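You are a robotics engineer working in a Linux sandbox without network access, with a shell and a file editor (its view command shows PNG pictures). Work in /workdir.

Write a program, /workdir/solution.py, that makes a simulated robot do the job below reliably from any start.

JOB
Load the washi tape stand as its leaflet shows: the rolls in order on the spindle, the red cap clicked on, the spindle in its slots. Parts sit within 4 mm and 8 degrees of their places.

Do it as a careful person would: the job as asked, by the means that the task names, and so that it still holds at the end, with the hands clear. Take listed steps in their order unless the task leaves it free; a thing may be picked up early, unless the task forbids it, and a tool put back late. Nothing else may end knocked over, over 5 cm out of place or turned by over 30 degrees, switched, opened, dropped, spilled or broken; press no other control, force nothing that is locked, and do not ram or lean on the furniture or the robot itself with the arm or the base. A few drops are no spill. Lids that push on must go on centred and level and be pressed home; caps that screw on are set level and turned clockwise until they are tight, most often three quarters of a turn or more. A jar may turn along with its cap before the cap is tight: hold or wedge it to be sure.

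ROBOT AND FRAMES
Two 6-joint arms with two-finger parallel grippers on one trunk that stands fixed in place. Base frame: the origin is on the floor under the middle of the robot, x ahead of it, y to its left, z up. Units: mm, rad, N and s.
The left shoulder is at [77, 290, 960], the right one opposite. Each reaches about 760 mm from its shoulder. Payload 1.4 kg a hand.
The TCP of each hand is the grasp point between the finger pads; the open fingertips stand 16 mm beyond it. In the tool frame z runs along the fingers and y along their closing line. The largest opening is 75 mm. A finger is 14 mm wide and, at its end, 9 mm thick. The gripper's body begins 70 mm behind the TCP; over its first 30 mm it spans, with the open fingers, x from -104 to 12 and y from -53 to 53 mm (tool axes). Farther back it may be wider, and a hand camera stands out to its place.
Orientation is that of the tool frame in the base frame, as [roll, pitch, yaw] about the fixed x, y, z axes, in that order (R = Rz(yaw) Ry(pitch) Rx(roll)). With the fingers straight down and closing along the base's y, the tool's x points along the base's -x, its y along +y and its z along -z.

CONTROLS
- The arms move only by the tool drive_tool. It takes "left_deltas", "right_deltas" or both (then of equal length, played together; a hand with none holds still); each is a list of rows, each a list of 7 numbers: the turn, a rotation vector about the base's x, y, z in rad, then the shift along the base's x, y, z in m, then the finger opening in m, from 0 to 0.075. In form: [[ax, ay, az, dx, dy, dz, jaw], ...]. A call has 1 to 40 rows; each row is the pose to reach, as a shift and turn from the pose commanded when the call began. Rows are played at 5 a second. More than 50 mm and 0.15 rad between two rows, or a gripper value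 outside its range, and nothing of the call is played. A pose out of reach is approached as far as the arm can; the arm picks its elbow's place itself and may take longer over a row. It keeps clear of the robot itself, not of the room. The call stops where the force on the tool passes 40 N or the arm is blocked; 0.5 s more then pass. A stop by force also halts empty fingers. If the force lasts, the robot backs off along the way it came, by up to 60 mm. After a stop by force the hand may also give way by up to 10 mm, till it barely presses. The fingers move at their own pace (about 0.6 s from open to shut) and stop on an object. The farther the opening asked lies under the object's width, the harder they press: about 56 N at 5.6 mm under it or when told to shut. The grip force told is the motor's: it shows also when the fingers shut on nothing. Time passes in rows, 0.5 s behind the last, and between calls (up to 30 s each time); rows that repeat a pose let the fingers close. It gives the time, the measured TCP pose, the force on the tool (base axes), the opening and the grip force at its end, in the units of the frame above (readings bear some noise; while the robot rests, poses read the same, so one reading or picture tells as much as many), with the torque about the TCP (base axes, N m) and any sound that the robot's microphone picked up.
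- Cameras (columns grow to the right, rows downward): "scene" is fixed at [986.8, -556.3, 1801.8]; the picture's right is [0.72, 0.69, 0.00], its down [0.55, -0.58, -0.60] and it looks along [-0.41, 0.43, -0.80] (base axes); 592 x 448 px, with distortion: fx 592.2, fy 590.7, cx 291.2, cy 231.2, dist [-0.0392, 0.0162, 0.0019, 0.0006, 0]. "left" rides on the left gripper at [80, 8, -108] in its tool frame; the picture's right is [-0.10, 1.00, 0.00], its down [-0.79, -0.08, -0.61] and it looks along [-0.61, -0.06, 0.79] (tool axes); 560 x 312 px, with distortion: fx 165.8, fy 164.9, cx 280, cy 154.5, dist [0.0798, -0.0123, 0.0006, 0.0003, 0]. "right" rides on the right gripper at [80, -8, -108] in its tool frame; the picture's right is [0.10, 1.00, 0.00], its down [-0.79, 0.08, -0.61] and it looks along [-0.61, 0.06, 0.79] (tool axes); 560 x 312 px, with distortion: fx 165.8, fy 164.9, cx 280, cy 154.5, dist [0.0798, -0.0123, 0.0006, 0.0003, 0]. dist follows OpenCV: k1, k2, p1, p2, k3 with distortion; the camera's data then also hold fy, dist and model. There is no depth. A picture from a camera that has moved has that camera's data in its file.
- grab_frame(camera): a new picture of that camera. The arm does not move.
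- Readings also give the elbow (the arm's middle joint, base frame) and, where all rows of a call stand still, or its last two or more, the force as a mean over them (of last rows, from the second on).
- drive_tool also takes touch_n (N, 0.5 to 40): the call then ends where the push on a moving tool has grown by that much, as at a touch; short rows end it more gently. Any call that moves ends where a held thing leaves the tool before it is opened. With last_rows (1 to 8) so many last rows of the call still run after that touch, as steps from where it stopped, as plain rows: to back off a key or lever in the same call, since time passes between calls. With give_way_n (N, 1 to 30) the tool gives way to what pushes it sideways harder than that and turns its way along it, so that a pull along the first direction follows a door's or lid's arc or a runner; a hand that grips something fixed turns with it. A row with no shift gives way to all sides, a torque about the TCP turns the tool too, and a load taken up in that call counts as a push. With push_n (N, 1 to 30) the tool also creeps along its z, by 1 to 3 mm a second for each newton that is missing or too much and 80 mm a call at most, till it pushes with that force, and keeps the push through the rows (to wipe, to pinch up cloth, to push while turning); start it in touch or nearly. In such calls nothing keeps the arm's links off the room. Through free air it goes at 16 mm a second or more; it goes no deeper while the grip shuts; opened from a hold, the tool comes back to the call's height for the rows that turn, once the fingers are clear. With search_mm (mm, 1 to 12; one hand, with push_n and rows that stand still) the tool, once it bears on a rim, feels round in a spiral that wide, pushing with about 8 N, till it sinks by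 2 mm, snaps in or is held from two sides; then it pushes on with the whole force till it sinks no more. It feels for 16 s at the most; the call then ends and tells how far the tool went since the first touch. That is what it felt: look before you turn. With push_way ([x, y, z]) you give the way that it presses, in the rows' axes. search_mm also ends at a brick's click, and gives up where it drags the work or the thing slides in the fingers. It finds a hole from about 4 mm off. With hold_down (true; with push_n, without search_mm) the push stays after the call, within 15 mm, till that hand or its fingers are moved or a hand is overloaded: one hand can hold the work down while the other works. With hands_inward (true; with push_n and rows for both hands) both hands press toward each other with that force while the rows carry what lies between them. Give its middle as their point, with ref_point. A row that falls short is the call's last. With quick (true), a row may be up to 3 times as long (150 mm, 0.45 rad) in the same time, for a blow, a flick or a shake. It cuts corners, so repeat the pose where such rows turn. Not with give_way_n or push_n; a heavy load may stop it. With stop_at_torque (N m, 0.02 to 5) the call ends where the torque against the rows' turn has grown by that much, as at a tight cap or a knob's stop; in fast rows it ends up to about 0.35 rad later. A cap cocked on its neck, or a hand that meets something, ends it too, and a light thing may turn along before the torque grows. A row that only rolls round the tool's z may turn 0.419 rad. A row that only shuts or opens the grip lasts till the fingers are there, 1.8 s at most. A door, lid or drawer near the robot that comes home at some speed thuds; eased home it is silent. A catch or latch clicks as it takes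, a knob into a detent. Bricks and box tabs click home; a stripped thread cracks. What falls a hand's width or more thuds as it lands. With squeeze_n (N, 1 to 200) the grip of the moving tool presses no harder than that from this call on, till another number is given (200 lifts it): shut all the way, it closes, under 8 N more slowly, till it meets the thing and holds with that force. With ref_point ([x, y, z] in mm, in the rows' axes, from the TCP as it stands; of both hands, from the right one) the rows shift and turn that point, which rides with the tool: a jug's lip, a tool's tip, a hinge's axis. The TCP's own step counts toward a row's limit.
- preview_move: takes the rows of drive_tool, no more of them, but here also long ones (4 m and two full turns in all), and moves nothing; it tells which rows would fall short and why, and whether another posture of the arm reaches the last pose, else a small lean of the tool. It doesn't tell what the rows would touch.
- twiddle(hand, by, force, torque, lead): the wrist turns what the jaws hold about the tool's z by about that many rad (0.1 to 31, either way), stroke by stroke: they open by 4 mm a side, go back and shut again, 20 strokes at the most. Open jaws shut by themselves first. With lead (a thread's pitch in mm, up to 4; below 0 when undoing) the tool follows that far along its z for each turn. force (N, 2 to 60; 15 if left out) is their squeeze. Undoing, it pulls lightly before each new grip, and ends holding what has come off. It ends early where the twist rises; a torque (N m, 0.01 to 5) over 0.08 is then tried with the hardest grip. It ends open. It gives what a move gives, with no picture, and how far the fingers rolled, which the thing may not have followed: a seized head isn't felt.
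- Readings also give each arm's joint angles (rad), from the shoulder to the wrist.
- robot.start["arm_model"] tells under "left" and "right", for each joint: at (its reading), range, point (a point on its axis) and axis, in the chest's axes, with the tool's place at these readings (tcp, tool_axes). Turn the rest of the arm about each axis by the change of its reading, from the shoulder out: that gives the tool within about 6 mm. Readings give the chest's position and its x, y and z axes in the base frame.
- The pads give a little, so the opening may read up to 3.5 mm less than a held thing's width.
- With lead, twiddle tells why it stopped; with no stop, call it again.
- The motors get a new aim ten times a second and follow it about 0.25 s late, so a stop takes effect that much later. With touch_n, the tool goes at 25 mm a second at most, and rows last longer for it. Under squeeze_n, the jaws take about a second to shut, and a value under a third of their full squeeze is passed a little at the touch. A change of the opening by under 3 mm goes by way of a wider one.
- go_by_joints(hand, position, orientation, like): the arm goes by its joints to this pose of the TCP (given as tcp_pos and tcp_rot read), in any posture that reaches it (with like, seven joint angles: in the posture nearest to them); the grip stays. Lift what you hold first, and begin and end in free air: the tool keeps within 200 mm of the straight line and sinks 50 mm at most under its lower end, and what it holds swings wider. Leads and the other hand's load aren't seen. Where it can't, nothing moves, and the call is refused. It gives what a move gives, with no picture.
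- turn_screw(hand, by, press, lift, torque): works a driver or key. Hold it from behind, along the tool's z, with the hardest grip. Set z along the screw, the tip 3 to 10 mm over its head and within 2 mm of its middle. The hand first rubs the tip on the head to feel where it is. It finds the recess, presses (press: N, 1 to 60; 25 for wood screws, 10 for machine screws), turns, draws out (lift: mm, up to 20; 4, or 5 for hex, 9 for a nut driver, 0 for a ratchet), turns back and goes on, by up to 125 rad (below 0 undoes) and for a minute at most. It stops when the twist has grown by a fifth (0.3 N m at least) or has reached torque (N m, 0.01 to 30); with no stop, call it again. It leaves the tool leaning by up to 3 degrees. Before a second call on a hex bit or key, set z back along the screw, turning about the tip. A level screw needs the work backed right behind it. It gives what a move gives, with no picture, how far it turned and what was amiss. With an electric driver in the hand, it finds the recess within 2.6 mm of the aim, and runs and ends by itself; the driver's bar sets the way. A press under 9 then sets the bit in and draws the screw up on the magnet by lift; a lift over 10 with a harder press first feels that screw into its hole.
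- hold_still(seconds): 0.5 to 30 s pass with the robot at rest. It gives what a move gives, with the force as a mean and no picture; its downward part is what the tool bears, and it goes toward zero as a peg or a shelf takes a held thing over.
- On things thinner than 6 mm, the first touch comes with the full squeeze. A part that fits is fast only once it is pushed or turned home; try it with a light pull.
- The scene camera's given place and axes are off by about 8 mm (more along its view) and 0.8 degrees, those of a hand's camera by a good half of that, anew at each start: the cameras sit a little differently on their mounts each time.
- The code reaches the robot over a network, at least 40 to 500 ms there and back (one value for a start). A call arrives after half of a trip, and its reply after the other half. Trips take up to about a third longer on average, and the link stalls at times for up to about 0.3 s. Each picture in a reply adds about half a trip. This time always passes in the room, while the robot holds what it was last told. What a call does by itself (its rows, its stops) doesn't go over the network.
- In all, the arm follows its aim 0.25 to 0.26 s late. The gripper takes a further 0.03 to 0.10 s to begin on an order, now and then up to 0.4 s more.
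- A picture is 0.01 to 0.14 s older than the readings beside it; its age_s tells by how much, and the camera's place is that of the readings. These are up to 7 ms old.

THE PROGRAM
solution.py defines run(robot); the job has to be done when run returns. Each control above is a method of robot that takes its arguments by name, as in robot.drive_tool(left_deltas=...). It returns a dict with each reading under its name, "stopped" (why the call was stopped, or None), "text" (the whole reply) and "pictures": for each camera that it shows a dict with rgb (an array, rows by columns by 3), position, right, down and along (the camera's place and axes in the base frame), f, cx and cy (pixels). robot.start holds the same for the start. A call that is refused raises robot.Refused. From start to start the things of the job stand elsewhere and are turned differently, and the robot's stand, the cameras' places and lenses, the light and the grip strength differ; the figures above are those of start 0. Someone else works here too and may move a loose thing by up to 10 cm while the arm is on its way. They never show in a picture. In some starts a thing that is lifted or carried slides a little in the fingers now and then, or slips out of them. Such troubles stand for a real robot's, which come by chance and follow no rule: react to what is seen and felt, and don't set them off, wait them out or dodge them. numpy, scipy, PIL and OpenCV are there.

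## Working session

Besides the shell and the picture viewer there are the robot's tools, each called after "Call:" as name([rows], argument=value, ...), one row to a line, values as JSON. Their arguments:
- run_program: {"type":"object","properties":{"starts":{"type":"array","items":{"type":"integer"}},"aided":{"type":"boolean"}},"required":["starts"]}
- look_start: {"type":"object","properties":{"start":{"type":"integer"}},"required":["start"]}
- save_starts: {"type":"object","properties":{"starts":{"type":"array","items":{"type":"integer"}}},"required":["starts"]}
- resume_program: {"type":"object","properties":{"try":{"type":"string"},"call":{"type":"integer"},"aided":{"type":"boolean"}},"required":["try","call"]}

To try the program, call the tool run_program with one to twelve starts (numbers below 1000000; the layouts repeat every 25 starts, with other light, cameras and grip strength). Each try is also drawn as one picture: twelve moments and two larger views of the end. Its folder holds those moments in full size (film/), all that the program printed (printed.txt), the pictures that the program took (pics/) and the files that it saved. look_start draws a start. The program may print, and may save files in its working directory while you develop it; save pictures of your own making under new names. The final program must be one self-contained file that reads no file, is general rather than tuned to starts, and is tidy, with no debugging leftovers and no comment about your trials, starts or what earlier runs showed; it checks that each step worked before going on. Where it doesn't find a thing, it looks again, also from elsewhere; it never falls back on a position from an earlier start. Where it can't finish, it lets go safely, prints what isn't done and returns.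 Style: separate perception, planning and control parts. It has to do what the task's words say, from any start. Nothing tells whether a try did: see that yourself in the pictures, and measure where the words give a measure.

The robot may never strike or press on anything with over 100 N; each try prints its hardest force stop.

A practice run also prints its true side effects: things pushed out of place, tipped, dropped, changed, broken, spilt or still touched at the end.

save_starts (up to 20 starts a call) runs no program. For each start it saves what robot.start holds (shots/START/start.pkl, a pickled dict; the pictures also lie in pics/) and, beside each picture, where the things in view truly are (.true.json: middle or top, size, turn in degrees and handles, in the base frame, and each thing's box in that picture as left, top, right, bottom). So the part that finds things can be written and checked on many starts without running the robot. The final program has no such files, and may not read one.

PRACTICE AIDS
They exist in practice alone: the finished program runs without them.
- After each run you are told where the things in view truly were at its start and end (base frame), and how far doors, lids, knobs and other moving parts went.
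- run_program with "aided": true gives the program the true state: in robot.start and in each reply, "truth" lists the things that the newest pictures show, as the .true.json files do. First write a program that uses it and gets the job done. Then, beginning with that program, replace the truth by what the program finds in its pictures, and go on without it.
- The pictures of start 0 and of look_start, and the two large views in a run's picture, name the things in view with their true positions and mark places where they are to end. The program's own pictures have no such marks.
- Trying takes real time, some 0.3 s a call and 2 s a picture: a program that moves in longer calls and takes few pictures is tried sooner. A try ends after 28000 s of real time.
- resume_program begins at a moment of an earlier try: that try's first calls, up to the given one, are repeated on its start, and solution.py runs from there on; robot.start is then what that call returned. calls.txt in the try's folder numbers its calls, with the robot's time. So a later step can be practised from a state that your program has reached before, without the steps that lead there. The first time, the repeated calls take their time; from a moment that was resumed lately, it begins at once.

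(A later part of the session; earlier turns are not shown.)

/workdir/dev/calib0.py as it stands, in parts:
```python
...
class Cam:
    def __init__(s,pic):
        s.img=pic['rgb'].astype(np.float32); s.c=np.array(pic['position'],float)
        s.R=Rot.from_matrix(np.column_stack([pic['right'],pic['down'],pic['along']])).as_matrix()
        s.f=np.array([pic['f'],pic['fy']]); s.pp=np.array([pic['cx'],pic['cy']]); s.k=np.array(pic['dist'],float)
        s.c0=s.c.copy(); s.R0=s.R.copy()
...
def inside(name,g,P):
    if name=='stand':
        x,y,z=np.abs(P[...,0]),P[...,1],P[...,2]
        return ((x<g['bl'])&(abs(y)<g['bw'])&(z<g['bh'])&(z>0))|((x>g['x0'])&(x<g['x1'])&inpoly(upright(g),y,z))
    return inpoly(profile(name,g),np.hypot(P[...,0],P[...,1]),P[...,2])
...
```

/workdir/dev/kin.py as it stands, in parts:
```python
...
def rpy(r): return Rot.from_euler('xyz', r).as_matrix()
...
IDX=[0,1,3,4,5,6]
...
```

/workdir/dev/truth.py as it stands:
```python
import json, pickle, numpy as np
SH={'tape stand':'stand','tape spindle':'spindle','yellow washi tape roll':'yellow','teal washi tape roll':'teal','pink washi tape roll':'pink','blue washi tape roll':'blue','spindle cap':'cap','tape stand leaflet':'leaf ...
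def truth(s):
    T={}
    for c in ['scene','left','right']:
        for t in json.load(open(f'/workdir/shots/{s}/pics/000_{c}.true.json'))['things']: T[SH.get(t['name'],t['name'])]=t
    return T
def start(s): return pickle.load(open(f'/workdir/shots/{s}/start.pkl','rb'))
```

View /workdir/dev/z.png

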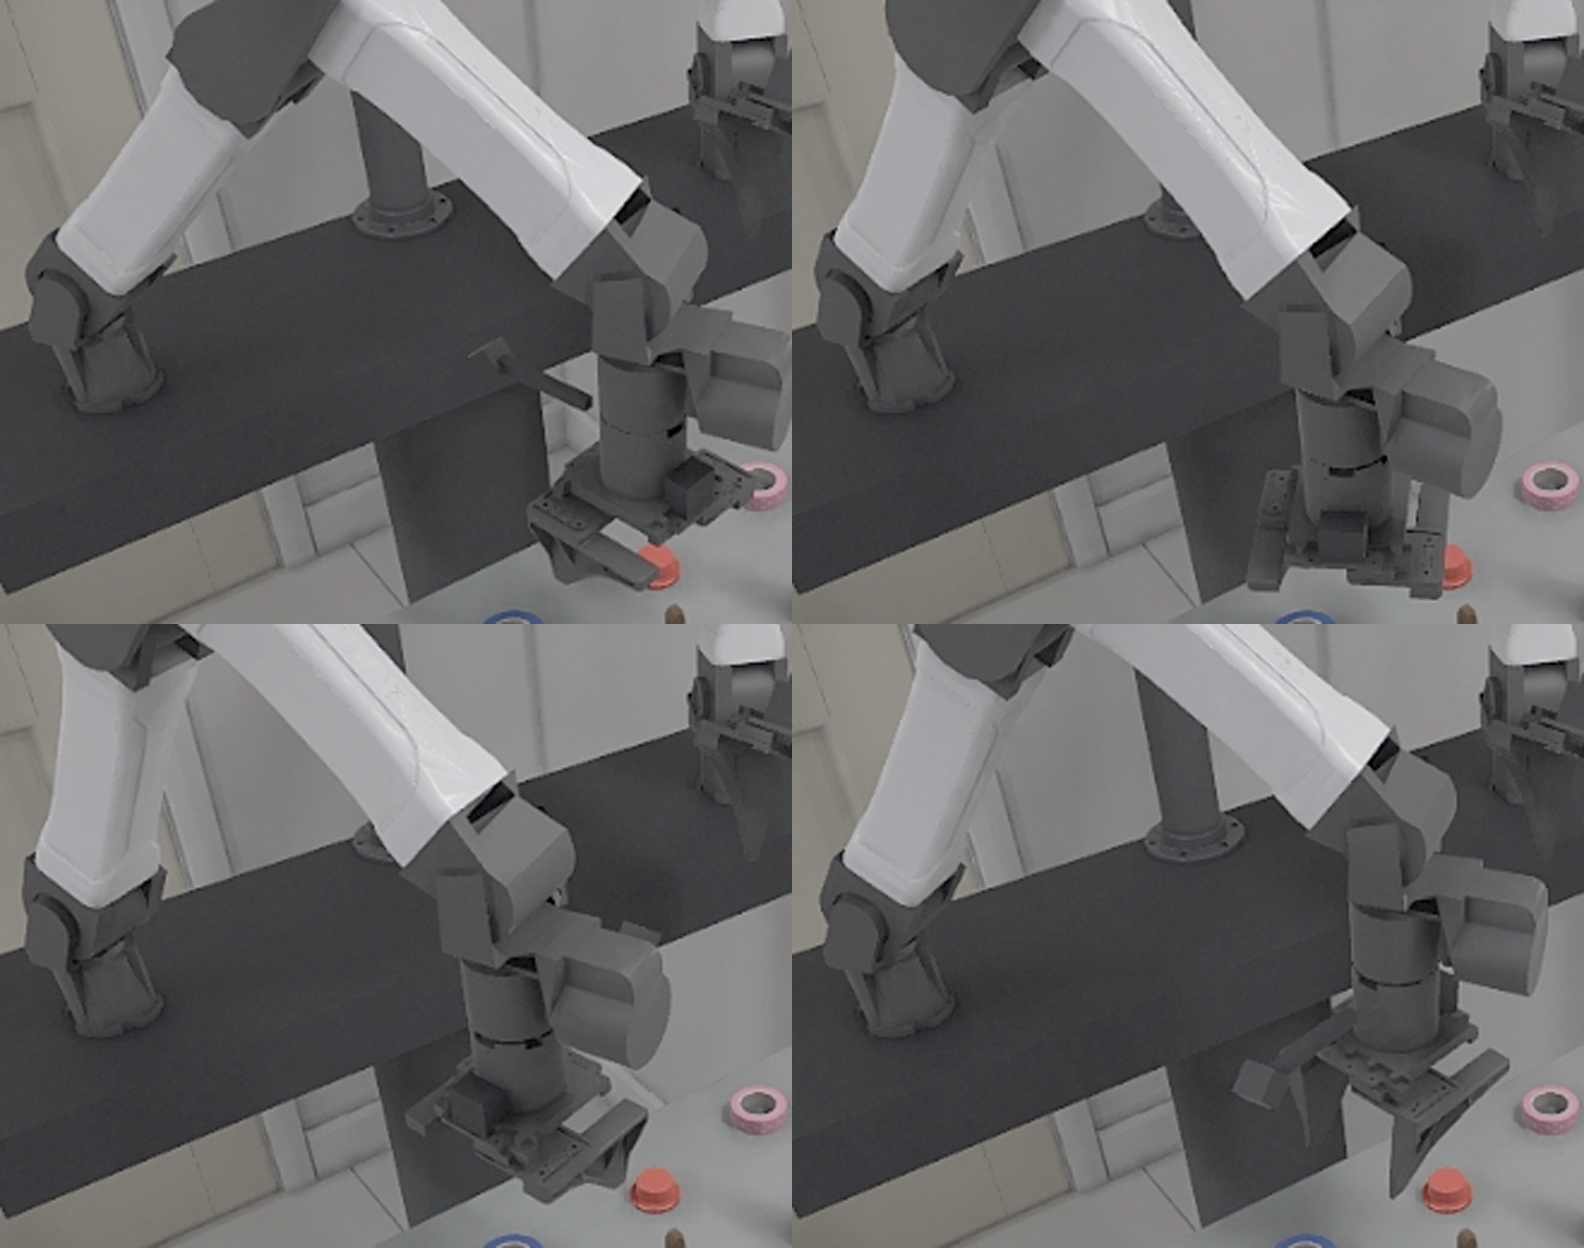

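```bash
cd /workdir
mkdir -p src; cat > src/00_geometry.py <<'E'
"""Load the washi tape stand: four rolls and the cap on the spindle, the spindle in the slots.

Parts of this file: geometry, perception, planning, control, the job.
Lengths are in mm and angles in rad. A pose is a 4 x 4 matrix; a twist is a shift
followed by a rotation vector, both in the axes of the pose that it changes.
"""
import itertools

import cv2
import numpy as np
from scipy.spatial import ConvexHull
from scipy.spatial.transform import Rotation

# ======================================================================================
# Geometry
# ======================================================================================

UP = np.array([0.0, 0.0, 1.0])
TABLE_Z = 730.0
DEG = np.pi / 180


def unit(v):
    return v / np.maximum(np.linalg.norm(v, axis=-1, keepdims=True), 1e-12)


def skew(v):
    return np.array([[0, -v[2], v[1]], [v[2], 0, -v[0]], [-v[1], v[0], 0]])


def turn(rotvec):
    return cv2.Rodrigues(np.array(rotvec, float))[0]


def rotvec_of(rotation):
    return Rotation.from_matrix(rotation).as_rotvec()


def rigid(position=(0, 0, 0), rotation=np.eye(3)):
    pose = np.eye(4)
    pose[:3, :3], pose[:3, 3] = rotation, position
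    return pose


def inverse(pose):
    return rigid(-pose[:3, 3] @ pose[:3, :3], pose[:3, :3].T)


def carry(pose, points):
    return np.asarray(points) @ pose[:3, :3].T + pose[:3, 3]


def nudge(pose, twist):
    return pose @ rigid(twist[:3], turn(twist[3:]))


def twist_between(a, b):
    step = inverse(a) @ b
    return np.r_[step[:3, 3], rotvec_of(step[:3, :3])]


def adjoint(pose):
    rotation = pose[:3, :3]
    return np.block([[rotation, skew(pose[:3, 3]) @ rotation], [np.zeros((3, 3)), rotation]])


def shifted(pose, shift):
    return rigid(pose[:3, 3] + shift, pose[:3, :3])


def on_table(x, y, yaw=0.0):
    return rigid((x, y, TABLE_Z), turn(yaw * UP))


def swing(a, b):
    """The smallest rotation that takes direction a to direction b."""
    axis = np.cross(a, b)
    return turn(unit(axis) * np.arctan2(np.linalg.norm(axis), a @ b))


def angle_between(a, b):
    return np.arccos(np.clip(unit(a) @ unit(b), -1, 1))


def box_corners(xs, ys, zs):
    return np.array(list(itertools.product(xs, ys, zs)), float)


def ring(radius, z, count):
    angles = np.arange(count) * 2 * np.pi / count
    return np.column_stack([radius * np.cos(angles), radius * np.sin(angles), np.full(count, z)])


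class Convex:
    """The convex hull of some corners."""

    def __init__(self, corners):
        self.corners = np.array(corners, float)
        self.hull = ConvexHull(self.corners)
        planes = self.hull.equations
        self.planes = planes[np.unique(planes.round(4), axis=0, return_index=True)[1]]

    def crossing(self, origin, rays):
        """How far along each ray it enters and leaves; it misses where that is out of order."""
        slope = self.planes[:, :3] @ rays.T
        slope[np.abs(slope) < 1e-9] = 1e-9
        reach = -(self.planes[:, :3] @ origin + self.planes[:, 3])[:, None] / slope
        return (np.where(slope < 0, reach, 0).max(axis=0),
                np.where(slope > 0, reach, np.inf).min(axis=0))

    def distance(self, points):
        """A lower bound of each point's distance; negative inside."""
        return (points @ self.planes[:, :3].T + self.planes[:, 3]).max(axis=-1)

    def skin(self, spacing):
        """Points that cover the surface."""
        points = []
        for triangle in self.corners[self.hull.simplices]:
            n = int(np.ceil(np.linalg.norm(triangle - triangle[[1, 2, 0]], axis=1).max() / spacing))
            shares = [(i, j, n - i - j) for i in range(n + 1) for j in range(n + 1 - i)]
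            points.append(np.array(shares) @ triangle / n)
        points = np.vstack([self.corners] + points)
        keep = np.unique((points / (0.8 * spacing)).round(), axis=0, return_index=True)[1]
        return points[np.union1d(keep, np.arange(len(self.corners)))]


class Shape:
    """Convex pieces, each with an optional cut-out, and the edges that can form an outline."""

    def __init__(self, pieces, lines=(), barrels=(), hollow=False):
        self.pieces = pieces
        self.barrels = barrels
        self.hollow = hollow
        self.corners = np.vstack([solid.corners for solid, _ in pieces])
        self.middle = (self.corners.min(axis=0) + self.corners.max(axis=0)) / 2
        self.radius = np.linalg.norm(self.corners - self.middle, axis=1).max()
        self.lines = [self._sample(line) for line in lines]

    @staticmethod
    def _sample(line, spacing=2.5):
        """Points along a polyline, and the piece of line that each stands for."""
        points, steps = [], []
        for a, b in zip(line[:-1], line[1:]):
            n = max(1, round(np.linalg.norm(b - a) / spacing))
            points.append(a + (np.arange(n)[:, None] + 0.5) / n * (b - a))
            steps.append(np.tile((b - a) / n, (n, 1)))
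        return np.vstack(points), np.vstack(steps)

    def edges(self, eye):
        """The sampled edges, with the flanks of round parts as they are seen from eye."""
        samples = list(self.lines)
        for radius, low, high in self.barrels:
            opening = np.arccos(min(1.0, radius / max(np.hypot(eye[0], eye[1]), 1e-6)))
            for angle in np.arctan2(eye[1], eye[0]) + np.array([-opening, opening]):
                x, y = radius * np.cos(angle), radius * np.sin(angle)
                samples.append(self._sample(np.array([[x, y, low], [x, y, high]])))
        return np.vstack([s[0] for s in samples]), np.vstack([s[1] for s in samples])

    def trace(self, origin, rays):
        """The depth along each ray, and whether it meets the shape's own colour there."""
        depth = np.full(len(rays), np.inf)
        coloured = np.zeros(len(rays), bool)
        for solid, cut in self.pieces:
            near, far = solid.crossing(origin, rays)
            through = np.zeros(len(rays), bool)
            if cut is not None:
                cut_near, cut_far = cut.crossing(origin, rays)
                through = (cut_near <= near) & (near < cut_far)
                near = np.where(through, cut_far, near)
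            first = (near < far) & (near < depth)
            depth[first] = near[first]
            coloured[first] = ~(through & self.hollow)[first]
        return depth, coloured

    def distance(self, points):
        return np.min([solid.distance(points) for solid, _ in self.pieces], axis=0)


def closed(points):
    return np.vstack([points, points[:1]])


def turned_shape(steps, bore=None):
    """A round part about its z axis, from steps of (radius, low, high, chamfer at the top)."""
    pieces, lines, barrels = [], [], []
    cut = None
    if bore:
        top = steps[-1][2]
        cut = Convex(np.vstack([ring(bore, -1, 24), ring(bore, top + 1, 24)]))
        lines += [closed(ring(bore, z, 40)) for z in (0, top)]
    for radius, low, high, chamfer in steps:
        rims = [(radius, low), (radius, high - chamfer)] + [(radius - chamfer, high)] * (chamfer > 0)
        pieces.append((Convex(np.vstack([ring(r, z, 24) for r, z in rims])), cut))
        lines += [closed(ring(r, z, 48)) for r, z in rims]
        barrels.append((radius, low, high - chamfer))
    return Shape(pieces, lines, barrels, hollow=bool(bore))


def solid_shape(*corner_sets):
    return Shape([(Convex(corners), None) for corners in corner_sets])
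E
cat > dev/shapes_dev.py <<'E'
def stand_shape(g):
    L,W,H=g['bl'],g['bw'],g['bh']
    pieces=[(Convex(box_corners((-L,L),(-W,W),(0,H))),None)]
    rim=np.array([(L,W),(-L,W),(-L,-W),(L,-W)])
    lines=[closed(np.column_stack([rim,np.full(4,z)])) for z in (0,H)]
    lines+=[np.array([(x,y,0),(x,y,H)],float) for x,y in rim]
    arc=[(g['sr']*np.cos(a),g['sz']-g['sr']*np.sin(a)) for a in np.linspace(0,np.pi,13)]
    horn=[(g['ub'],H),(g['ut'],g['uh']),(g['um'],g['uh']),(g['sr'],g['uc'])]
    face=horn+arc+[(-y,z) for y,z in horn[::-1]]
    def slab(outline,xs): return np.array([(x,y,z) for x in xs for y,z in outline])
    for s in (-1,1):
        xs=(s*g['x0'],s*g['x1'])
        notch=arc+[(y,g['uh']+1) for y in (-g['sr'],g['sr'])]
        pieces.append((Convex(slab(face,xs)),Convex(slab(notch,(xs[0]-s,xs[1]+s)))))
        lines+=[slab(face,[x]) for x in xs]+[slab([face[i]],xs) for i in (1,-2)]
    return Shape(pieces,lines)
def make_shape(n,g):
    if n=='stand': return stand_shape(g)
    if n=='spindle': return turned_shape([(g['jr'],0,g['f0'],0),(g['fr'],g['f0'],g['f1'],0),(g['br'],g['f1'],g['b2'],g['bc']),(g['pr'],g['b2'],g['p2'],g['pc'])])
    if n=='cap': return turned_shape([(g['cfr'],0,g['cf1'],0),(g['cjr'],g['cf1'],g['ch'],0)])
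    return turned_shape([(g[n+'R'],0,g[n+'H'],0)],bore=g['rc'])
G0=dict(jr=14,f0=13,f1=16,fr=20,br=14,bc=2,b2=94,pr=7,pc=1,p2=107,cfr=19.5,cf1=3,cjr=14,ch=18,rc=17,
 yellowR=23.5,yellowH=15,tealR=25.5,tealH=25,pinkR=22.5,pinkH=15,blueR=24.5,blueH=20,
 bl=58,bw=40,bh=10,ub=33,ut=25,uh=62,um=19,uc=57,sr=15,sz=46,x0=46,x1=55)
E
cat > src/20_vision.py <<'E'


# ======================================================================================
# Perception: what one picture tells about one thing
# ======================================================================================

class Colour:
    """A colour as hue and saturation in the plane of (log R/G, log G/B), grey at its origin."""

    def __init__(self, hue, saturation, spread, shade=0.0):
        self.hue, self.saturation, self.spread = hue * DEG, saturation, spread * DEG
        red, blue = saturation * np.cos(self.hue), -saturation * np.sin(self.hue)
        rgb = np.exp([red, 0.0, blue])
        self.contrast = unit(rgb - rgb.mean()) + shade / np.sqrt(3)


class Picture:
    """A white-balanced picture with its lens."""

    _ray_maps = {}

    def __init__(self, data):
        rgb = np.asarray(data["rgb"], np.float32)
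        self.height, self.width = rgb.shape[:2]
        self.focal = np.array([data["f"], data.get("fy", data["f"])])
        self.centre = np.array([data["cx"], data["cy"]])
        self.dist = np.array(data.get("dist", np.zeros(5)), float)
        axes = np.column_stack([data["right"], data["down"], data["along"]])
        self.given_pose = rigid(data["position"], Rotation.from_matrix(axes).as_matrix())

        lit = rgb[rgb.max(axis=2) >= np.percentile(rgb.max(axis=2), 40)] + 4
        self.rgb = rgb / np.median(lit / lit[:, 1:2], axis=0) * (120 / np.median(lit[:, 1]))
        self.rgb = self.rgb.astype(np.float32)
        logs = np.log(cv2.GaussianBlur(self.rgb, (0, 0), 0.6) + 5)
        red, yellow = logs[..., 0] - logs[..., 1], logs[..., 1] - logs[..., 2]
        self.hue, self.saturation = np.arctan2(yellow, red), np.hypot(red, yellow)
        self.rays = self._ray_map()

    def _ray_map(self):
        key = (self.width, self.height, *self.focal, *self.centre, *self.dist)
        if key not in self._ray_maps:
            pixels = np.dstack(np.meshgrid(np.arange(self.width), np.arange(self.height)))
            flat = (pixels - self.centre) / self.focal
            goal = flat.copy()
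            for _ in range(20):
                flat += 0.8 * (goal - self._distort(flat))
            self._ray_maps[key] = unit(np.dstack([flat, np.ones(flat.shape[:2])]))
        return self._ray_maps[key]

    def _distort(self, flat):
        k1, k2, p1, p2, k3 = self.dist
        x, y = flat[..., 0], flat[..., 1]
        r = np.minimum(x * x + y * y, 4.0)
        gain = 1 + r * (k1 + r * (k2 + r * k3))
        return np.stack([x * gain + 2 * p1 * x * y + p2 * (r + 2 * x * x),
                         y * gain + 2 * p2 * x * y + p1 * (r + 2 * y * y)], axis=-1)

    def project(self, points):
        """Pixels of points in the camera's axes; those behind it land far outside."""
        flat = points[..., :2] / np.maximum(points[..., 2:], 1e-3)
        return self._distort(np.clip(flat, -5, 5)) * self.focal + self.centre

    def project_slope(self, points):
        """How the pixels move with the points: n x 2 x 3."""
        pixels = self.project(points)
        return np.stack([(self.project(points + 0.01 * axis) - pixels) / 0.01
                         for axis in np.eye(3)], axis=-1)

    def contains(self, pixels, border=0):
        size = np.array([self.width, self.height])
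        return np.all((pixels >= border) & (pixels <= size - 1 - border), axis=-1)

    def window(self, shape, pose, border=0):
        """The part of the picture that a shape at this pose can cover, as two slices."""
        corners = carry(pose, shape.corners)
        size = np.array([self.width, self.height])
        if corners[:, 2].max() < 5:
            return slice(0, 0), slice(0, 0)
        pixels = self.project(corners)
        low = np.clip(np.floor(pixels.min(axis=0)) - border - 2, 0, size).astype(int)
        high = np.clip(np.ceil(pixels.max(axis=0)) + border + 3, 0, size).astype(int)
        return slice(low[1], high[1]), slice(low[0], high[0])

    def render(self, shape, pose, window):
        """The depth and the coloured pixels of a shape within a window."""
        rays = self.rays[window]
        depth, coloured = shape.trace(inverse(pose)[:3, 3], rays.reshape(-1, 3) @ pose[:3, :3])
        return depth.reshape(rays.shape[:2]), coloured.reshape(rays.shape[:2])

    def likeness(self, colour):
        """For each pixel, from 0 to 1, how well it fits a colour."""
        off = (self.hue - colour.hue + np.pi) % (2 * np.pi) - np.pi
        strength = np.clip((self.saturation / colour.saturation - 0.25) / 0.35, 0, 1)
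        return (strength / (1 + (off / colour.spread) ** 4)).astype(np.float32)

    def contrast(self, colour):
        """A one-channel picture in which a thing of this colour is brighter than its ground."""
        return self.rgb @ colour.contrast.astype(np.float32)


def sample(image, pixels):
    pixels = np.atleast_2d(pixels).astype(np.float32)
    if pixels.ndim == 2:
        return sample(image, pixels[:, None])[:, 0]
    return cv2.remap(image, pixels[..., 0], pixels[..., 1], cv2.INTER_CUBIC,
                     borderMode=cv2.BORDER_REPLICATE)


def outline(picture, shape, pose, cover):
    """The visible border of a shape's colour: points in the shape's axes, their pixels,
    outward normals in the picture, lengths in pixels, and slopes of pixel by point.
    cover is the depth picture of everything else."""
    eye = inverse(pose)[:3, 3]
    points, steps = shape.edges(eye)
    seen = carry(pose, points)
    pixels = picture.project(seen)
    keep = picture.contains(pixels, 3) & (seen[:, 2] > 10)
    points, steps, seen, pixels = points[keep], steps[keep], seen[keep], pixels[keep]
    slopes = picture.project_slope(seen) @ pose[:3, :3]
    along = np.einsum("nij,nj->ni", slopes, steps)
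    normals = unit(np.column_stack([along[:, 1], -along[:, 0]]))

    sight = points - eye
    distance = np.linalg.norm(sight, axis=1)
    across = unit(np.cross(sight, steps))
    across *= np.sign(np.einsum("ni,nij,nj->n", normals, slopes, across))[:, None]
    depth_a, colour_a = shape.trace(eye, unit(sight + 0.15 * across))
    depth_b, colour_b = shape.trace(eye, unit(sight - 0.45 * across))
    depth_c, colour_c = shape.trace(eye, unit(sight - 0.15 * across))
    depth_d, colour_d = shape.trace(eye, unit(sight + 0.45 * across))
    forward = colour_b & ~colour_a & (np.minimum(depth_a, depth_b) > distance - 6)
    backward = colour_d & ~colour_c & (np.minimum(depth_c, depth_d) > distance - 6)
    normals[backward] *= -1
    keep = forward ^ backward
    for offset in (-2, 0, 2):
        column, row = (pixels + offset * normals).round().astype(int).T
        keep &= cover[row, column] > distance - 3
    lengths = np.linalg.norm(along, axis=1)
    return points[keep], pixels[keep], normals[keep], lengths[keep], slopes[keep]


def find_edges(contrast, pixels, normals, reach):
    """How far along each normal the contrast falls off, and how steeply."""
    offsets = np.arange(-reach - 1, reach + 1.01, 0.25)
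    probes = pixels[:, None] + offsets[None, :, None] * normals[:, None]
    beside = normals[:, None, ::-1] * (0.8, -0.8)
    profile = sum(sample(contrast, probes + side * beside) for side in (-1, 0, 1)) / 3
    fall, offsets = (profile[:, :-6] - profile[:, 6:]) / 1.5, offsets[3:-3]
    peaks = (fall[:, 1:-1] >= fall[:, :-2]) & (fall[:, 1:-1] > fall[:, 2:])
    merit = peaks * fall[:, 1:-1] * np.exp(-(offsets[1:-1] / reach) ** 2)
    rows, best = np.arange(len(pixels)), merit.argmax(axis=1) + 1
    before, peak, after = (fall[rows, best + i] for i in (-1, 0, 1))
    between = 0.5 * (before - after) / np.minimum(before - 2 * peak + after, -1e-6)
    found = merit.max(axis=1) > 0
    return np.where(found, offsets[best] + 0.25 * between, 0), np.where(found, peak, 0)
E
cat > dev/calib2.py <<'E'
exec(open('/workdir/src/00_geometry.py').read()); exec(open('/workdir/src/20_vision.py').read()); exec(open('/workdir/dev/shapes_dev.py').read())
from truth import *
import sys
np.set_printoptions(suppress=True,linewidth=170,precision=2)
COL=dict(blue=Colour(-113,.5,20),cap=Colour(6,.85,11),pink=Colour(-24,.35,16),spindle=Colour(58,.34,10),stand=Colour(34,.3,15,-.3),teal=Colour(178,.78,22),yellow=Colour(81,.68,10))
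names=list(COL)
def load(run):
    L=pickle.load(open(f'../runs/{run}/log.pkl','rb')); V=[]; last=None
    for tag,cmd,o in L:
        if 'left_tcp_pos' in o: last=o
        for c,p in o.get('pictures',{}).items():
            P=Picture(p); P.name=c; P.read=last; P.pose=P.given_pose.copy(); V.append(P)
    return V
def dark(P):
    m=((P.rgb.max(2)<62)&(P.saturation<.2)).astype(np.uint8); m[:135]=0
    m=cv2.morphologyEx(m,cv2.MORPH_OPEN,np.ones((5,5),np.uint8))
    return cv2.dilate(m,np.ones((7,7),np.uint8))>0
def covers(P,shapes,poses):
    D={}
    for n in names:
        T=inverse(P.pose)@poses[n]; w=P.window(shapes[n],T); d=np.full((P.height,P.width),np.inf)
        if d[w].size: d[w]=P.render(shapes[n],T,w)[0]
        D[n]=d
    base=np.where(dark(P),1.,np.inf) if P.name!='scene' else np.full((P.height,P.width),np.inf)
    return {n:np.min([base]+[D[m] for m in names if m!=n],0) for n in names}
def coarse(P,shapes,poses):
    lk={n:P.likeness(COL[n]) for n in names}; S={}
    for n in names:
        T=inverse(P.pose)@poses[n]; w=P.window(shapes[n],T)
        if P.rays[w].size==0: continue
        d,c=P.render(shapes[n],T,w)
        if c.sum()<20: continue
        X=carry(P.pose,P.rays[w][c]*d[c][:,None]); S[n]=X[::max(1,len(X)//150)]
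    def score(x):
        Ti=inverse(nudge(P.given_pose,x)); s=0
        for n,X in S.items():
            u=P.project(carry(Ti,X)); s+=(sample(lk[n],u)*P.contains(u)).mean()
        return s-0.02*np.sum((x/[8,8,8,.05,.05,.05])**2)
    best=max((np.array([0,0,0,a,b,0]) for a in np.arange(-.12,.121,.015) for b in np.arange(-.09,.091,.015)),key=score)
    from scipy.optimize import minimize
    sc=np.array([8,8,8,.03,.03,.03]); r=minimize(lambda y:-score(y*sc),best/sc,method='Powell',options=dict(xtol=.03,ftol=1e-3))
    P.pose=nudge(P.given_pose,r.x*sc)
if __name__=='__main__':
    T=truth(0); poses={n:on_table(*T[n]['centre'][:2],np.radians(T[n]['yaw']) if n=='stand' else 0) for n in names}
    shapes={n:make_shape(n,G0) for n in names}
    out={}
    for run in ['005_start0','006_start0','007_start25']:
        V=load(run)
        for P in V: coarse(P,shapes,poses)
        out[run]=[P.pose for P in V]
    pickle.dump(out,open('coarse.pkl','wb'))
E
cd dev; time python3 calib2.py
cat > calib3.py <<'E'
from calib2 import *
T=truth(0); poses={n:on_table(*T[n]['centre'][:2],np.radians(T[n]['yaw']) if n=='stand' else 0) for n in names}; P0=dict(poses)
V=[]
for run,ps in pickle.load(open('coarse.pkl','rb')).items():
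    for P,p in zip(load(run),ps): P.pose=p; P.run=run; V.append(P)
g=dict(G0); keys=list(g)
tight=dict(bl=.2,bw=.2,uh=.2,p2=.2,ch=.2,yellowH=.2,tealH=.2,pinkH=.2,blueH=.2,pc=.3,um=.01,uc=.01,bc=.7)
def same(n,g2,base):
    # rebuild with identical sample counts
    return make_shape(n,g2)
NV=len(V); nk=len(keys); NB=len(names)
bias=np.zeros((4,NB)); camid=lambda P:{'left':0,'right':1,'scene':2}[P.name] 
for it,reach in enumerate([5,4,3,3,2,2,2,2,2]):
    shapes={n:make_shape(n,g) for n in names}
    pert={}
    for n in names:
        for k in keys:
            for e in (1e-3,-1e-3):
                s2=make_shape(n,{**g,k:g[k]+e}) if (it==0 or (n,k) in used) else None
                if s2 is None: break
                a=s2.edges(np.array([100,0,100.]))[0]; b=shapes[n].edges(np.array([100,0,100.]))[0]
                if a.shape==b.shape:
                    if abs(a-b).max()>0: pert[n,k]=(s2,e)
                    break
    if it==0: used=set(pert)|{(n,k) for n in names for k in keys if abs(make_shape(n,{**g,k:g[k]+.01}).corners-shapes[n].corners).max()>0}
    N=6*NV+3*NB+nk+bias.size; H=np.zeros((N,N)); b=np.zeros(N); res={n:[] for n in names}
    for i,P in enumerate(V):
        cv=covers(P,shapes,poses); P.dots=[]
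        for j,n in enumerate(names):
            Tr=inverse(P.pose)@poses[n]
            X,u,nr,ln,sl=outline(P,shapes[n],Tr,cv[n])
            if len(X)<8: continue
            d,st=find_edges(P.contrast(COL[n]),u,nr,reach); d=d-bias[camid(P),j]
            w=np.minimum(ln,2)/2*np.clip(st/np.percentile(st,75).clip(1e-3),0,1)**2*(st>1.5)/(1+(d/(reach*.25))**2)**2/.4**2
            gb=np.einsum('ni,nij->nj',nr,sl); Jb=np.c_[gb,np.cross(X,gb)]
            J=np.zeros((len(X),N)); J[:,6*i:6*i+6]=-Jb@adjoint(inverse(Tr)); J[:,6*NV+3*j:6*NV+3*j+3]=Jb[:,[0,1,5]]
            eye=inverse(Tr)[:3,3]; A=shapes[n].edges(eye)[0]; idx=[np.abs(A-x).sum(1).argmin() for x in X]
            for k,key in enumerate(keys):
                if (n,key) in pert and it>1:
                    s2,e=pert[n,key]; J[:,6*NV+3*NB+k]=((s2.edges(eye)[0][idx]-X)*gb).sum(1)/e
            J[:,6*NV+3*NB+nk+camid(P)*NB+j]=1
            H+=J.T@(J*w[:,None]); b+=J.T@(w*d); res[n]+=list(d[st>3]); P.dots.append((u,u+nr*d[:,None],w))
    sig=np.r_[np.tile([15,15,15,.1,.1,.1],NV),np.concatenate([[.3,.3,.005 if n=='stand' else 1e-6] for n in names]),[tight.get(k,2) for k in keys],np.full(bias.size,.15 if it>3 else 1e-4)]
    cur=np.r_[np.concatenate([twist_between(P.given_pose,P.pose) for P in V]),np.concatenate([twist_between(P0[n],poses[n])[[0,1,5]] for n in names]),[g[k]-G0[k] for k in keys],bias.ravel()]
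    x=np.linalg.solve(H+np.diag(1/sig**2),b-cur/sig**2)
    for i,P in enumerate(V): P.pose=nudge(P.pose,x[6*i:6*i+6])
    for j,n in enumerate(names): a=x[6*NV+3*j:][:3]; poses[n]=nudge(poses[n],np.array([a[0],a[1],0,0,0,a[2]]))
    for k,key in enumerate(keys): g[key]+=x[6*NV+3*NB+k]
    bias+=x[-bias.size:].reshape(bias.shape)
    print(it,{n:round(float(np.median(np.abs(r))*1.48),2) for n,r in res.items()})
print({k:round(float(v),2) for k,v in g.items()}); print(names); print(bias[:3])
print({n:(poses[n][:2,3]-P0[n][:2,3]).round(1).tolist() for n in names})
pickle.dump((g,poses,[(P.run,P.name,P.pose,P.given_pose,P.read) for P in V]),open('fine.pkl','wb'))
def draw(P,x,y,w,h,sc):
    im=cv2.resize(np.clip(P.rgb[y:y+h,x:x+w,::-1]*1.3,0,255).astype(np.uint8),None,fx=sc,fy=sc,interpolation=cv2.INTER_CUBIC)
    for u,m,ww in P.dots:
        for a,q in zip(u,ww): cv2.circle(im,tuple(((a-[x,y]+.5)*sc-.5).round().astype(int)),1,(0,255,0) if q>1 else (255,0,255),-1)
    return im
cv2.imwrite('z.png',np.vstack([draw(V[8],230,40,330,180,4),draw(V[13],20,0,330,200,4)]))
E
time python3 calib3.py
```

```text
0 {'blue': 0.63, 'cap': 0.62, 'pink': 0.58, 'spindle': 0.7, 'stand': 0.95, 'teal': 0.64, 'yellow': 0.55}
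real	0m50.170s
user	0m50.613s
sys	0m0.705s
Traceback (most recent call last):
  File "/workdir/dev/calib3.py", line 14, in <module>
    shapes={n:make_shape(n,g) for n in names}
              ~~~~~~~~~~^^^^^
  File "<string>", line 19, in make_shape
  File "<string>", line 192, in turned_shape
TypeError: can't multiply sequence by non-int of type 'numpy.bool'

real	0m15.673s
user	0m20.715s
sys	0m0.879s
```

```bash
cd /workdir; python3 - <<'E'
s=open('src/00_geometry.py').read()
s=s.replace("""        rims = [(radius, low), (radius, high - chamfer)] + [(radius - chamfer, high)] * (chamfer > 0)
""","""        rims = [(radius, low), (radius, high - chamfer)]
        if chamfer:
            rims.append((radius - chamfer, high))
""")
open('src/00_geometry.py','w').write(s)
E
cd dev; export OMP_NUM_THREADS=1 OPENBLAS_NUM_THREADS=1; time python3 calib3.py
```

```text
0 {'blue': 0.63, 'cap': 0.62, 'pink': 0.58, 'spindle': 0.7, 'stand': 0.95, 'teal': 0.64, 'yellow': 0.55}
1 {'blue': 0.46, 'cap': 0.45, 'pink': 0.48, 'spindle': 0.36, 'stand': 0.73, 'teal': 0.39, 'yellow': 0.37}
2 {'blue': 0.42, 'cap': 0.43, 'pink': 0.46, 'spindle': 0.33, 'stand': 0.71, 'teal': 0.38, 'yellow': 0.36}
3 {'blue': 0.32, 'cap': 0.29, 'pink': 0.27, 'spindle': 0.27, 'stand': 0.33, 'teal': 0.28, 'yellow': 0.25}
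4 {'blue': 0.3, 'cap': 0.26, 'pink': 0.25, 'spindle': 0.24, 'stand': 0.25, 'teal': 0.27, 'yellow': 0.24}
5 {'blue': 0.28, 'cap': 0.21, 'pink': 0.2, 'spindle': 0.23, 'stand': 0.2, 'teal': 0.26, 'yellow': 0.21}
6 {'blue': 0.28, 'cap': 0.2, 'pink': 0.2, 'spindle': 0.23, 'stand': 0.19, 'teal': 0.25, 'yellow': 0.2}
7 {'blue': 0.28, 'cap': 0.2, 'pink': 0.19, 'spindle': 0.22, 'stand': 0.19, 'teal': 0.24, 'yellow': 0.2}
8 {'blue': 0.28, 'cap': 0.2, 'pink': 0.19, 'spindle': 0.23, 'stand': 0.19, 'teal': 0.24, 'yellow': 0.2}
{'jr': 13.94, 'f0': 13.75, 'f1': 16.9, 'fr': 19.98, 'br': 14.07, 'bc': 1.99, 'b2': 94.51, 'pr': 6.8, 'pc': 1.73, 'p2': 106.9, 'cfr': 20.07, 'cf1': 3.58, 'cjr': 14.05, 'ch': 17.3, 'rc': 17.15, 'yellowR': 23.74, 'yellowH': 14.55, 'tealR': 25.75, 'tealH': 24.49, 'pinkR': 22.89, 'pinkH': 14.73, 'blueR': 25.01, 'blueH': 19.4, 'bl': 57.31, 'bw': 39.75, 'bh': 14.03, 'ub': 32.07, 'ut': 23.96, 'uh': 61.6, 'um': 19.0, 'uc': 57.0, 'sr': 14.88, 'sz': 46.18, 'x0': 45.06, 'x1': 54.66}
['blue', 'cap', 'pink', 'spindle', 'stand', 'teal', 'yellow']
[[ 0.06 -0.3   0.21 -0.06 -0.44 -0.    0.15]
 [-0.07 -0.14  0.17 -0.02 -0.21  0.09  0.12]
 [ 0.05 -0.2   0.28 -0.05 -0.21  0.12  0.11]]
{'blue': [0.0, -0.4], 'cap': [0.1, 0.3], 'pink': [-0.6, 0.2], 'spindle': [-0.0, 0.2], 'stand': [-0.3, 0.3], 'teal': [0.2, -0.1], 'yellow': [0.5, -0.4]}
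real	1m15.547s
user	1m12.972s
sys	0m1.482s
```

View /workdir/dev/z.png

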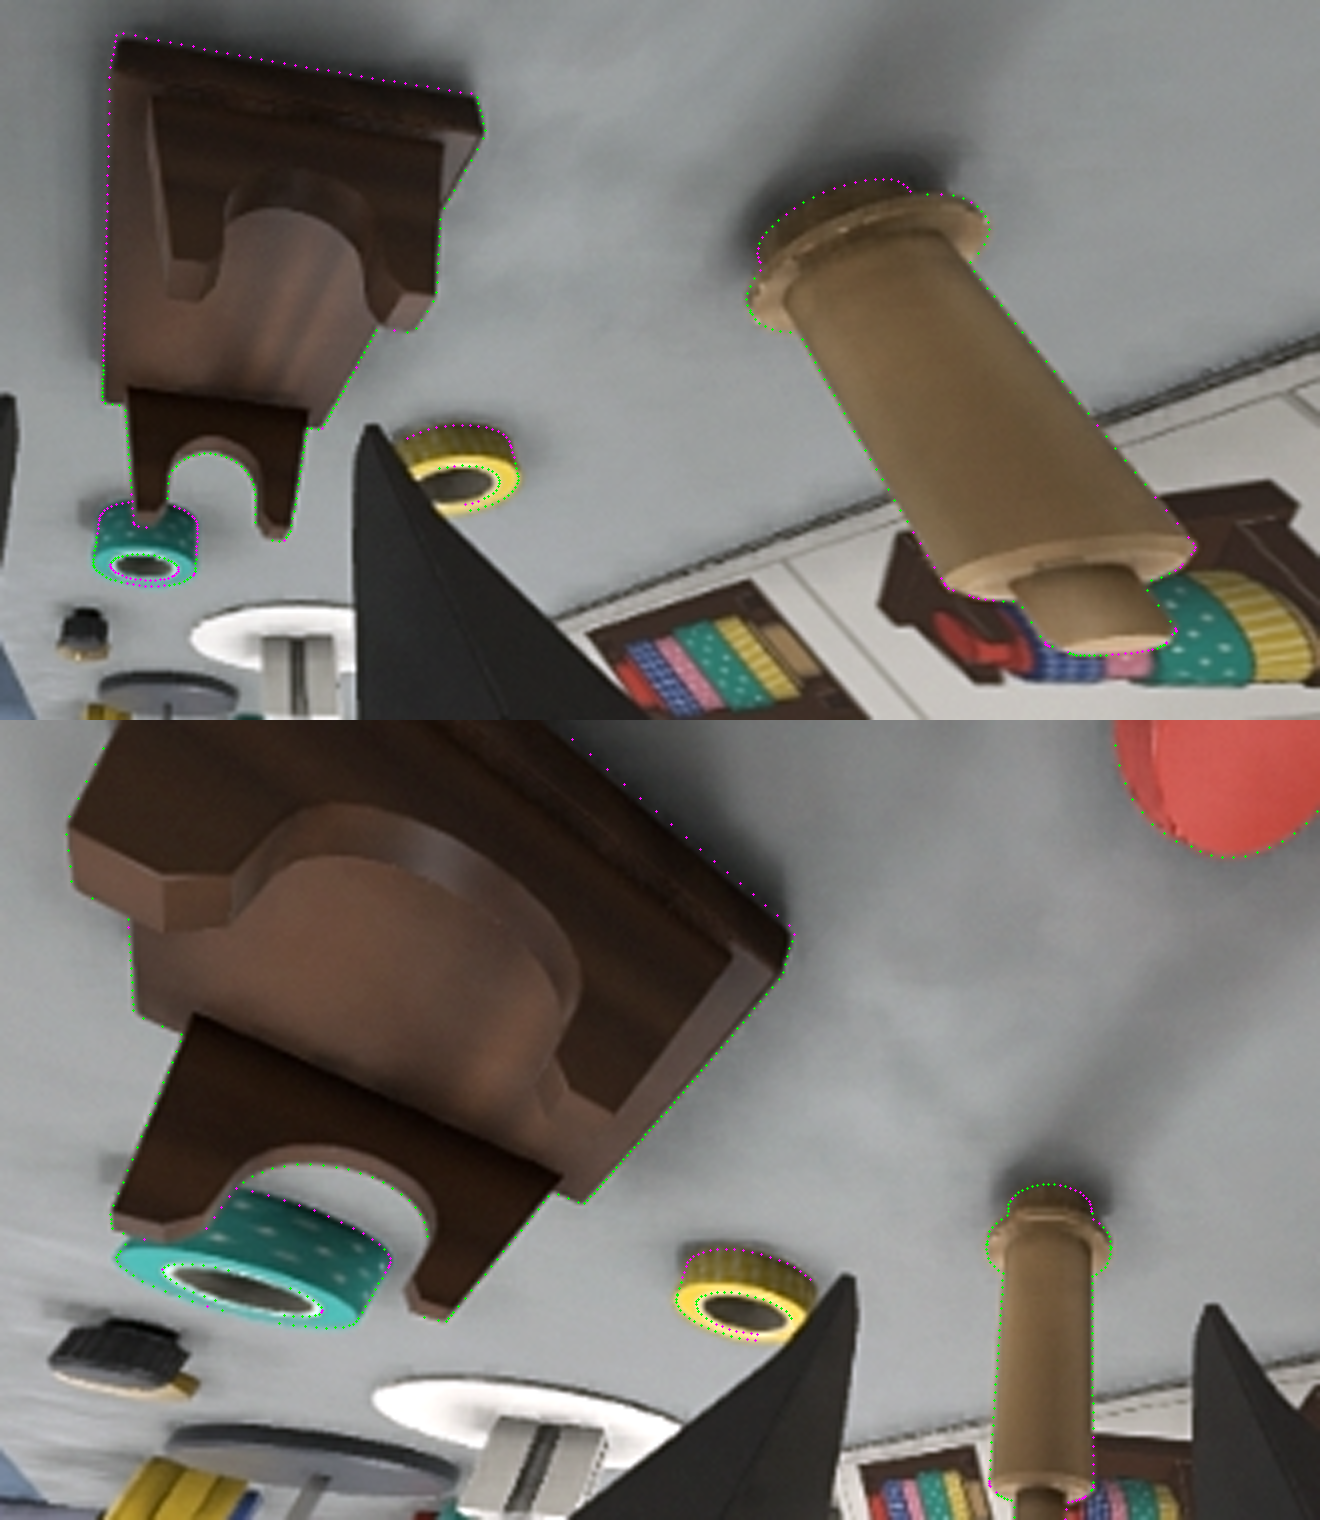

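```bash
cd /workdir/dev; cat > err1.py <<'E'
from calib2 import *
from kin import *
g,poses,V=pickle.load(open('fine.pkl','rb'))
for run,name,pose,given,read in V:
    if name=='scene': 
        t=twist_between(given,pose); print(run,name,t[:3].round(1),np.degrees(t[3:])); continue
    tool=rigid(read[name+'_tcp_pos'],rpy(read[name+'_tcp_rot'])); mount=inverse(tool)@given
    true=pose@inverse(mount); t=twist_between(tool,true)
    print(run[:3],name[0],np.array(read[name+'_joint angles'])[IDX],'world dp',(true[:3,3]-tool[:3,3]).round(1),'tool dp',t[:3].round(1),'rot',np.degrees(t[3:]).round(1))
print(mount)
E
python3 err1.py
```

```text
005 l [ 0.52  0.4   1.85  0.88  1.58 -0.  ] world dp [-8.7  2.   2.1] tool dp [ 8.5 -2.5 -2.2] rot [ 1.3  0.6 -1.1]
005 l [ 0.51  0.41  1.9   0.46  1.55 -0.09] world dp [-8.2  3.2 -1.5] tool dp [ 8.5 -2.  -1.7] rot [ 1.2  0.6 -0.8]
005 l [ 0.49  0.25  2.39 -0.26  1.5  -0.09] world dp [-8.4  3.4 -4.3] tool dp [ 9.3 -2.  -2.9] rot [ 1.3  0.7 -0.4]
005 l [ 0.49  0.26  2.22 -0.12  1.5  -0.09] world dp [-7.6  3.9 -4.7] tool dp [ 9.3 -1.1 -2.7] rot [ 1.3  0.7 -0.5]
005 r [0.43 0.53 1.64 0.96 1.57 0.01] world dp [-4.9 -5.6 -3.1] tool dp [ 6.8 -3.1  2.9] rot [-1.2  2.  -0.2]
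005 r [0.43 0.64 1.73 0.76 1.57 0.01] world dp [-5.3 -4.9 -3.5] tool dp [ 6.9 -2.3  3.4] rot [-1.1  2.  -0.3]
005 r [ 0.44  0.33  2.35 -0.04  1.57  0.01] world dp [-3.1 -4.9 -9.8] tool dp [ 9.  -3.2  6.2] rot [-1.   2.2 -0.5]
005 r [0.44 0.83 1.14 0.98 1.57 0.  ] world dp [-4.6 -7.  -5.7] tool dp [ 8.2 -4.4  4.3] rot [-1.   2.1 -0.3]
005 r [0.47 0.72 1.5  0.55 1.75 0.42] world dp [ -3.8  -5.6 -10. ] tool dp [ 7.6 -5.5  7.7] rot [-0.1  2.4 -0.7]
005 r [0.52 0.6  1.69 0.5  1.77 0.47] world dp [-3.9 -5.8 -9.6] tool dp [ 7.5 -5.7  7.3] rot [-0.   2.3 -0.8]
005 r [ 0.43  1.15  0.6   1.39  1.57 -0.96] world dp [-5.  -8.7 -5.2] tool dp [9.5 3.4 5.1] rot [-2.2  0.7 -0.4]
005 r [ 0.62  0.55  1.59  0.5   1.52 -0.07] world dp [ -3.2  -8.5 -11.1] tool dp [12.3 -4.4  5.9] rot [-0.9  2.2 -0.5]
005 r [ 0.7   0.81  1.12  0.68  1.56 -0.01] world dp [ -2.   -9.3 -11.1] tool dp [12.2 -5.8  5.6] rot [-0.7  2.4 -0.7]
005 r [ 0.7   0.71  1.55  0.38  1.56 -0.  ] world dp [ -2.5  -9.4 -11.5] tool dp [12.5 -5.6  6.3] rot [-0.7  2.5 -0.6]
005 r [0.73 0.71 1.58 0.66 1.57 0.03] world dp [ -2.6 -10.6  -7.3] tool dp [10.1 -6.4  5.5] rot [-0.7  2.2 -0.4]
005 r [0.73 0.71 1.58 0.67 1.57 0.04] world dp [ -2.6 -10.6  -7. ] tool dp [10.  -6.5  5.2] rot [-0.7  2.2 -0.4]
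005 r [0.73 0.71 1.58 0.67 1.57 0.04] world dp [ -2.6 -10.6  -7.1] tool dp [10.  -6.5  5.3] rot [-0.7  2.3 -0.3]
005_start0 scene [  7.3   6.5 -22.4] [-0.71  0.7   0.08]
006 r [0.51 0.65 1.42 1.08 1.56 0.5 ] world dp [-4.6 -4.3 -3.5] tool dp [ 4.6 -4.3  3.6] rot [-0.1  2.1 -0.3]
006 l [ 0.51 -0.13  2.26  0.72  1.41 -0.51] world dp [-8.6  3.9 -0.1] tool dp [ 7.4 -5.4 -2.4] rot [ 0.9  0.  -0.8]
006_start0 scene [ 10.1   8.9 -21.8] [-0.6   0.58  0.08]
006 l [ 0.55  0.28  1.99  0.43  1.04 -0.79] world dp [-4.3  8.5 -3.1] tool dp [ 9.  -3.4 -3.1] rot [ 0.7 -0.2 -0.9]
006 r [ 0.76  0.73  1.28  1.11  1.56 -0.78] world dp [ -0.7 -12.7  -5.3] tool dp [12.8  0.3  5. ] rot [-2.   1.3  0. ]
006 l [ 0.55  0.07  2.11  0.48  1.32 -0.44] world dp [-6.6  5.8 -2.7] tool dp [ 8.5 -2.9 -1.9] rot [ 1.   0.1 -0.9]
006_start0 scene [  7.6   6.2 -22.3] [-0.72  0.69  0.08]
006 r [0.66 0.79 1.19 1.15 1.57 0.29] world dp [-5.3 -6.  -4.5] tool dp [ 7.1 -3.7  4.4] rot [-0.4  2.2 -0.6]
006 l [ 0.56  0.07  2.12  0.48  1.32 -0.44] world dp [-6.7  5.7 -2.5] tool dp [ 8.4 -3.  -2. ] rot [ 1.   0.2 -0.9]
006_start0 scene [  7.1   6.2 -22.3] [-0.72  0.71  0.07]
007 r [0.62 0.78 1.51 0.87 1.56 0.37] world dp [ 0.8 -8.3 -0.2] tool dp [ 1.2 -8.3  0.1] rot [-0.1  1.8  0.1]
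007 l [ 0.4  -0.04  2.    0.85  1.18 -0.84] world dp [ 1.3 -8.2  0.4] tool dp [-7.5 -0.9  3.7] rot [ 0.9 -0.9 -0.9]
007_start25 scene [-9.1  1.3 -7.1] [-0.11 -0.55  0.03]
007 r [0.49 0.65 1.74 0.78 1.56 1.17] world dp [-0.9 -3.2 -1. ] tool dp [-1.3 -3.   1.1] rot [ 1.2  1.  -0.3]
007 l [ 0.4  -0.04  2.    0.85  1.18 -0.84] world dp [ 1.3 -8.2  0.3] tool dp [-7.4 -0.9  3.8] rot [ 0.9 -1.  -0.9]
007_start25 scene [-8.5  1.7 -7. ] [-0.09 -0.58  0.04]
007 r [0.48 0.5  1.83 0.8  1.57 1.78] world dp [ 0.4 -1.7 -1.8] tool dp [-1.7 -0.1  1.8] rot [ 1.5 -0.  -0.2]
007 l [ 0.4  -0.04  2.    0.85  1.18 -0.84] world dp [ 1.2 -8.4  0. ] tool dp [-7.4 -1.1  4.1] rot [ 0.8 -1.  -0.9]
007_start25 scene [-8.8  1.6 -7. ] [-0.1  -0.57  0.02]
007 r [ 0.7   0.61  1.67  0.89  1.56 -1.12] world dp [  3.6 -10.3  -2.3] tool dp [10.9 -1.   2.3] rot [-2.3  0.4  0.2]
007 l [ 0.4  -0.04  2.01  0.85  1.18 -0.84] world dp [ 1.3 -8.2  0.2] tool dp [-7.3 -1.   3.8] rot [ 0.8 -1.  -0.9]
007_start25 scene [-8.8  1.3 -7. ] [-0.11 -0.56  0.02]
[[  -0.1    -0.79   -0.61   80.06]
 [   1.     -0.08   -0.06    6.97]
 [   0.     -0.61    0.79 -108.05]
 [   0.      0.      0.      1.  ]]
```

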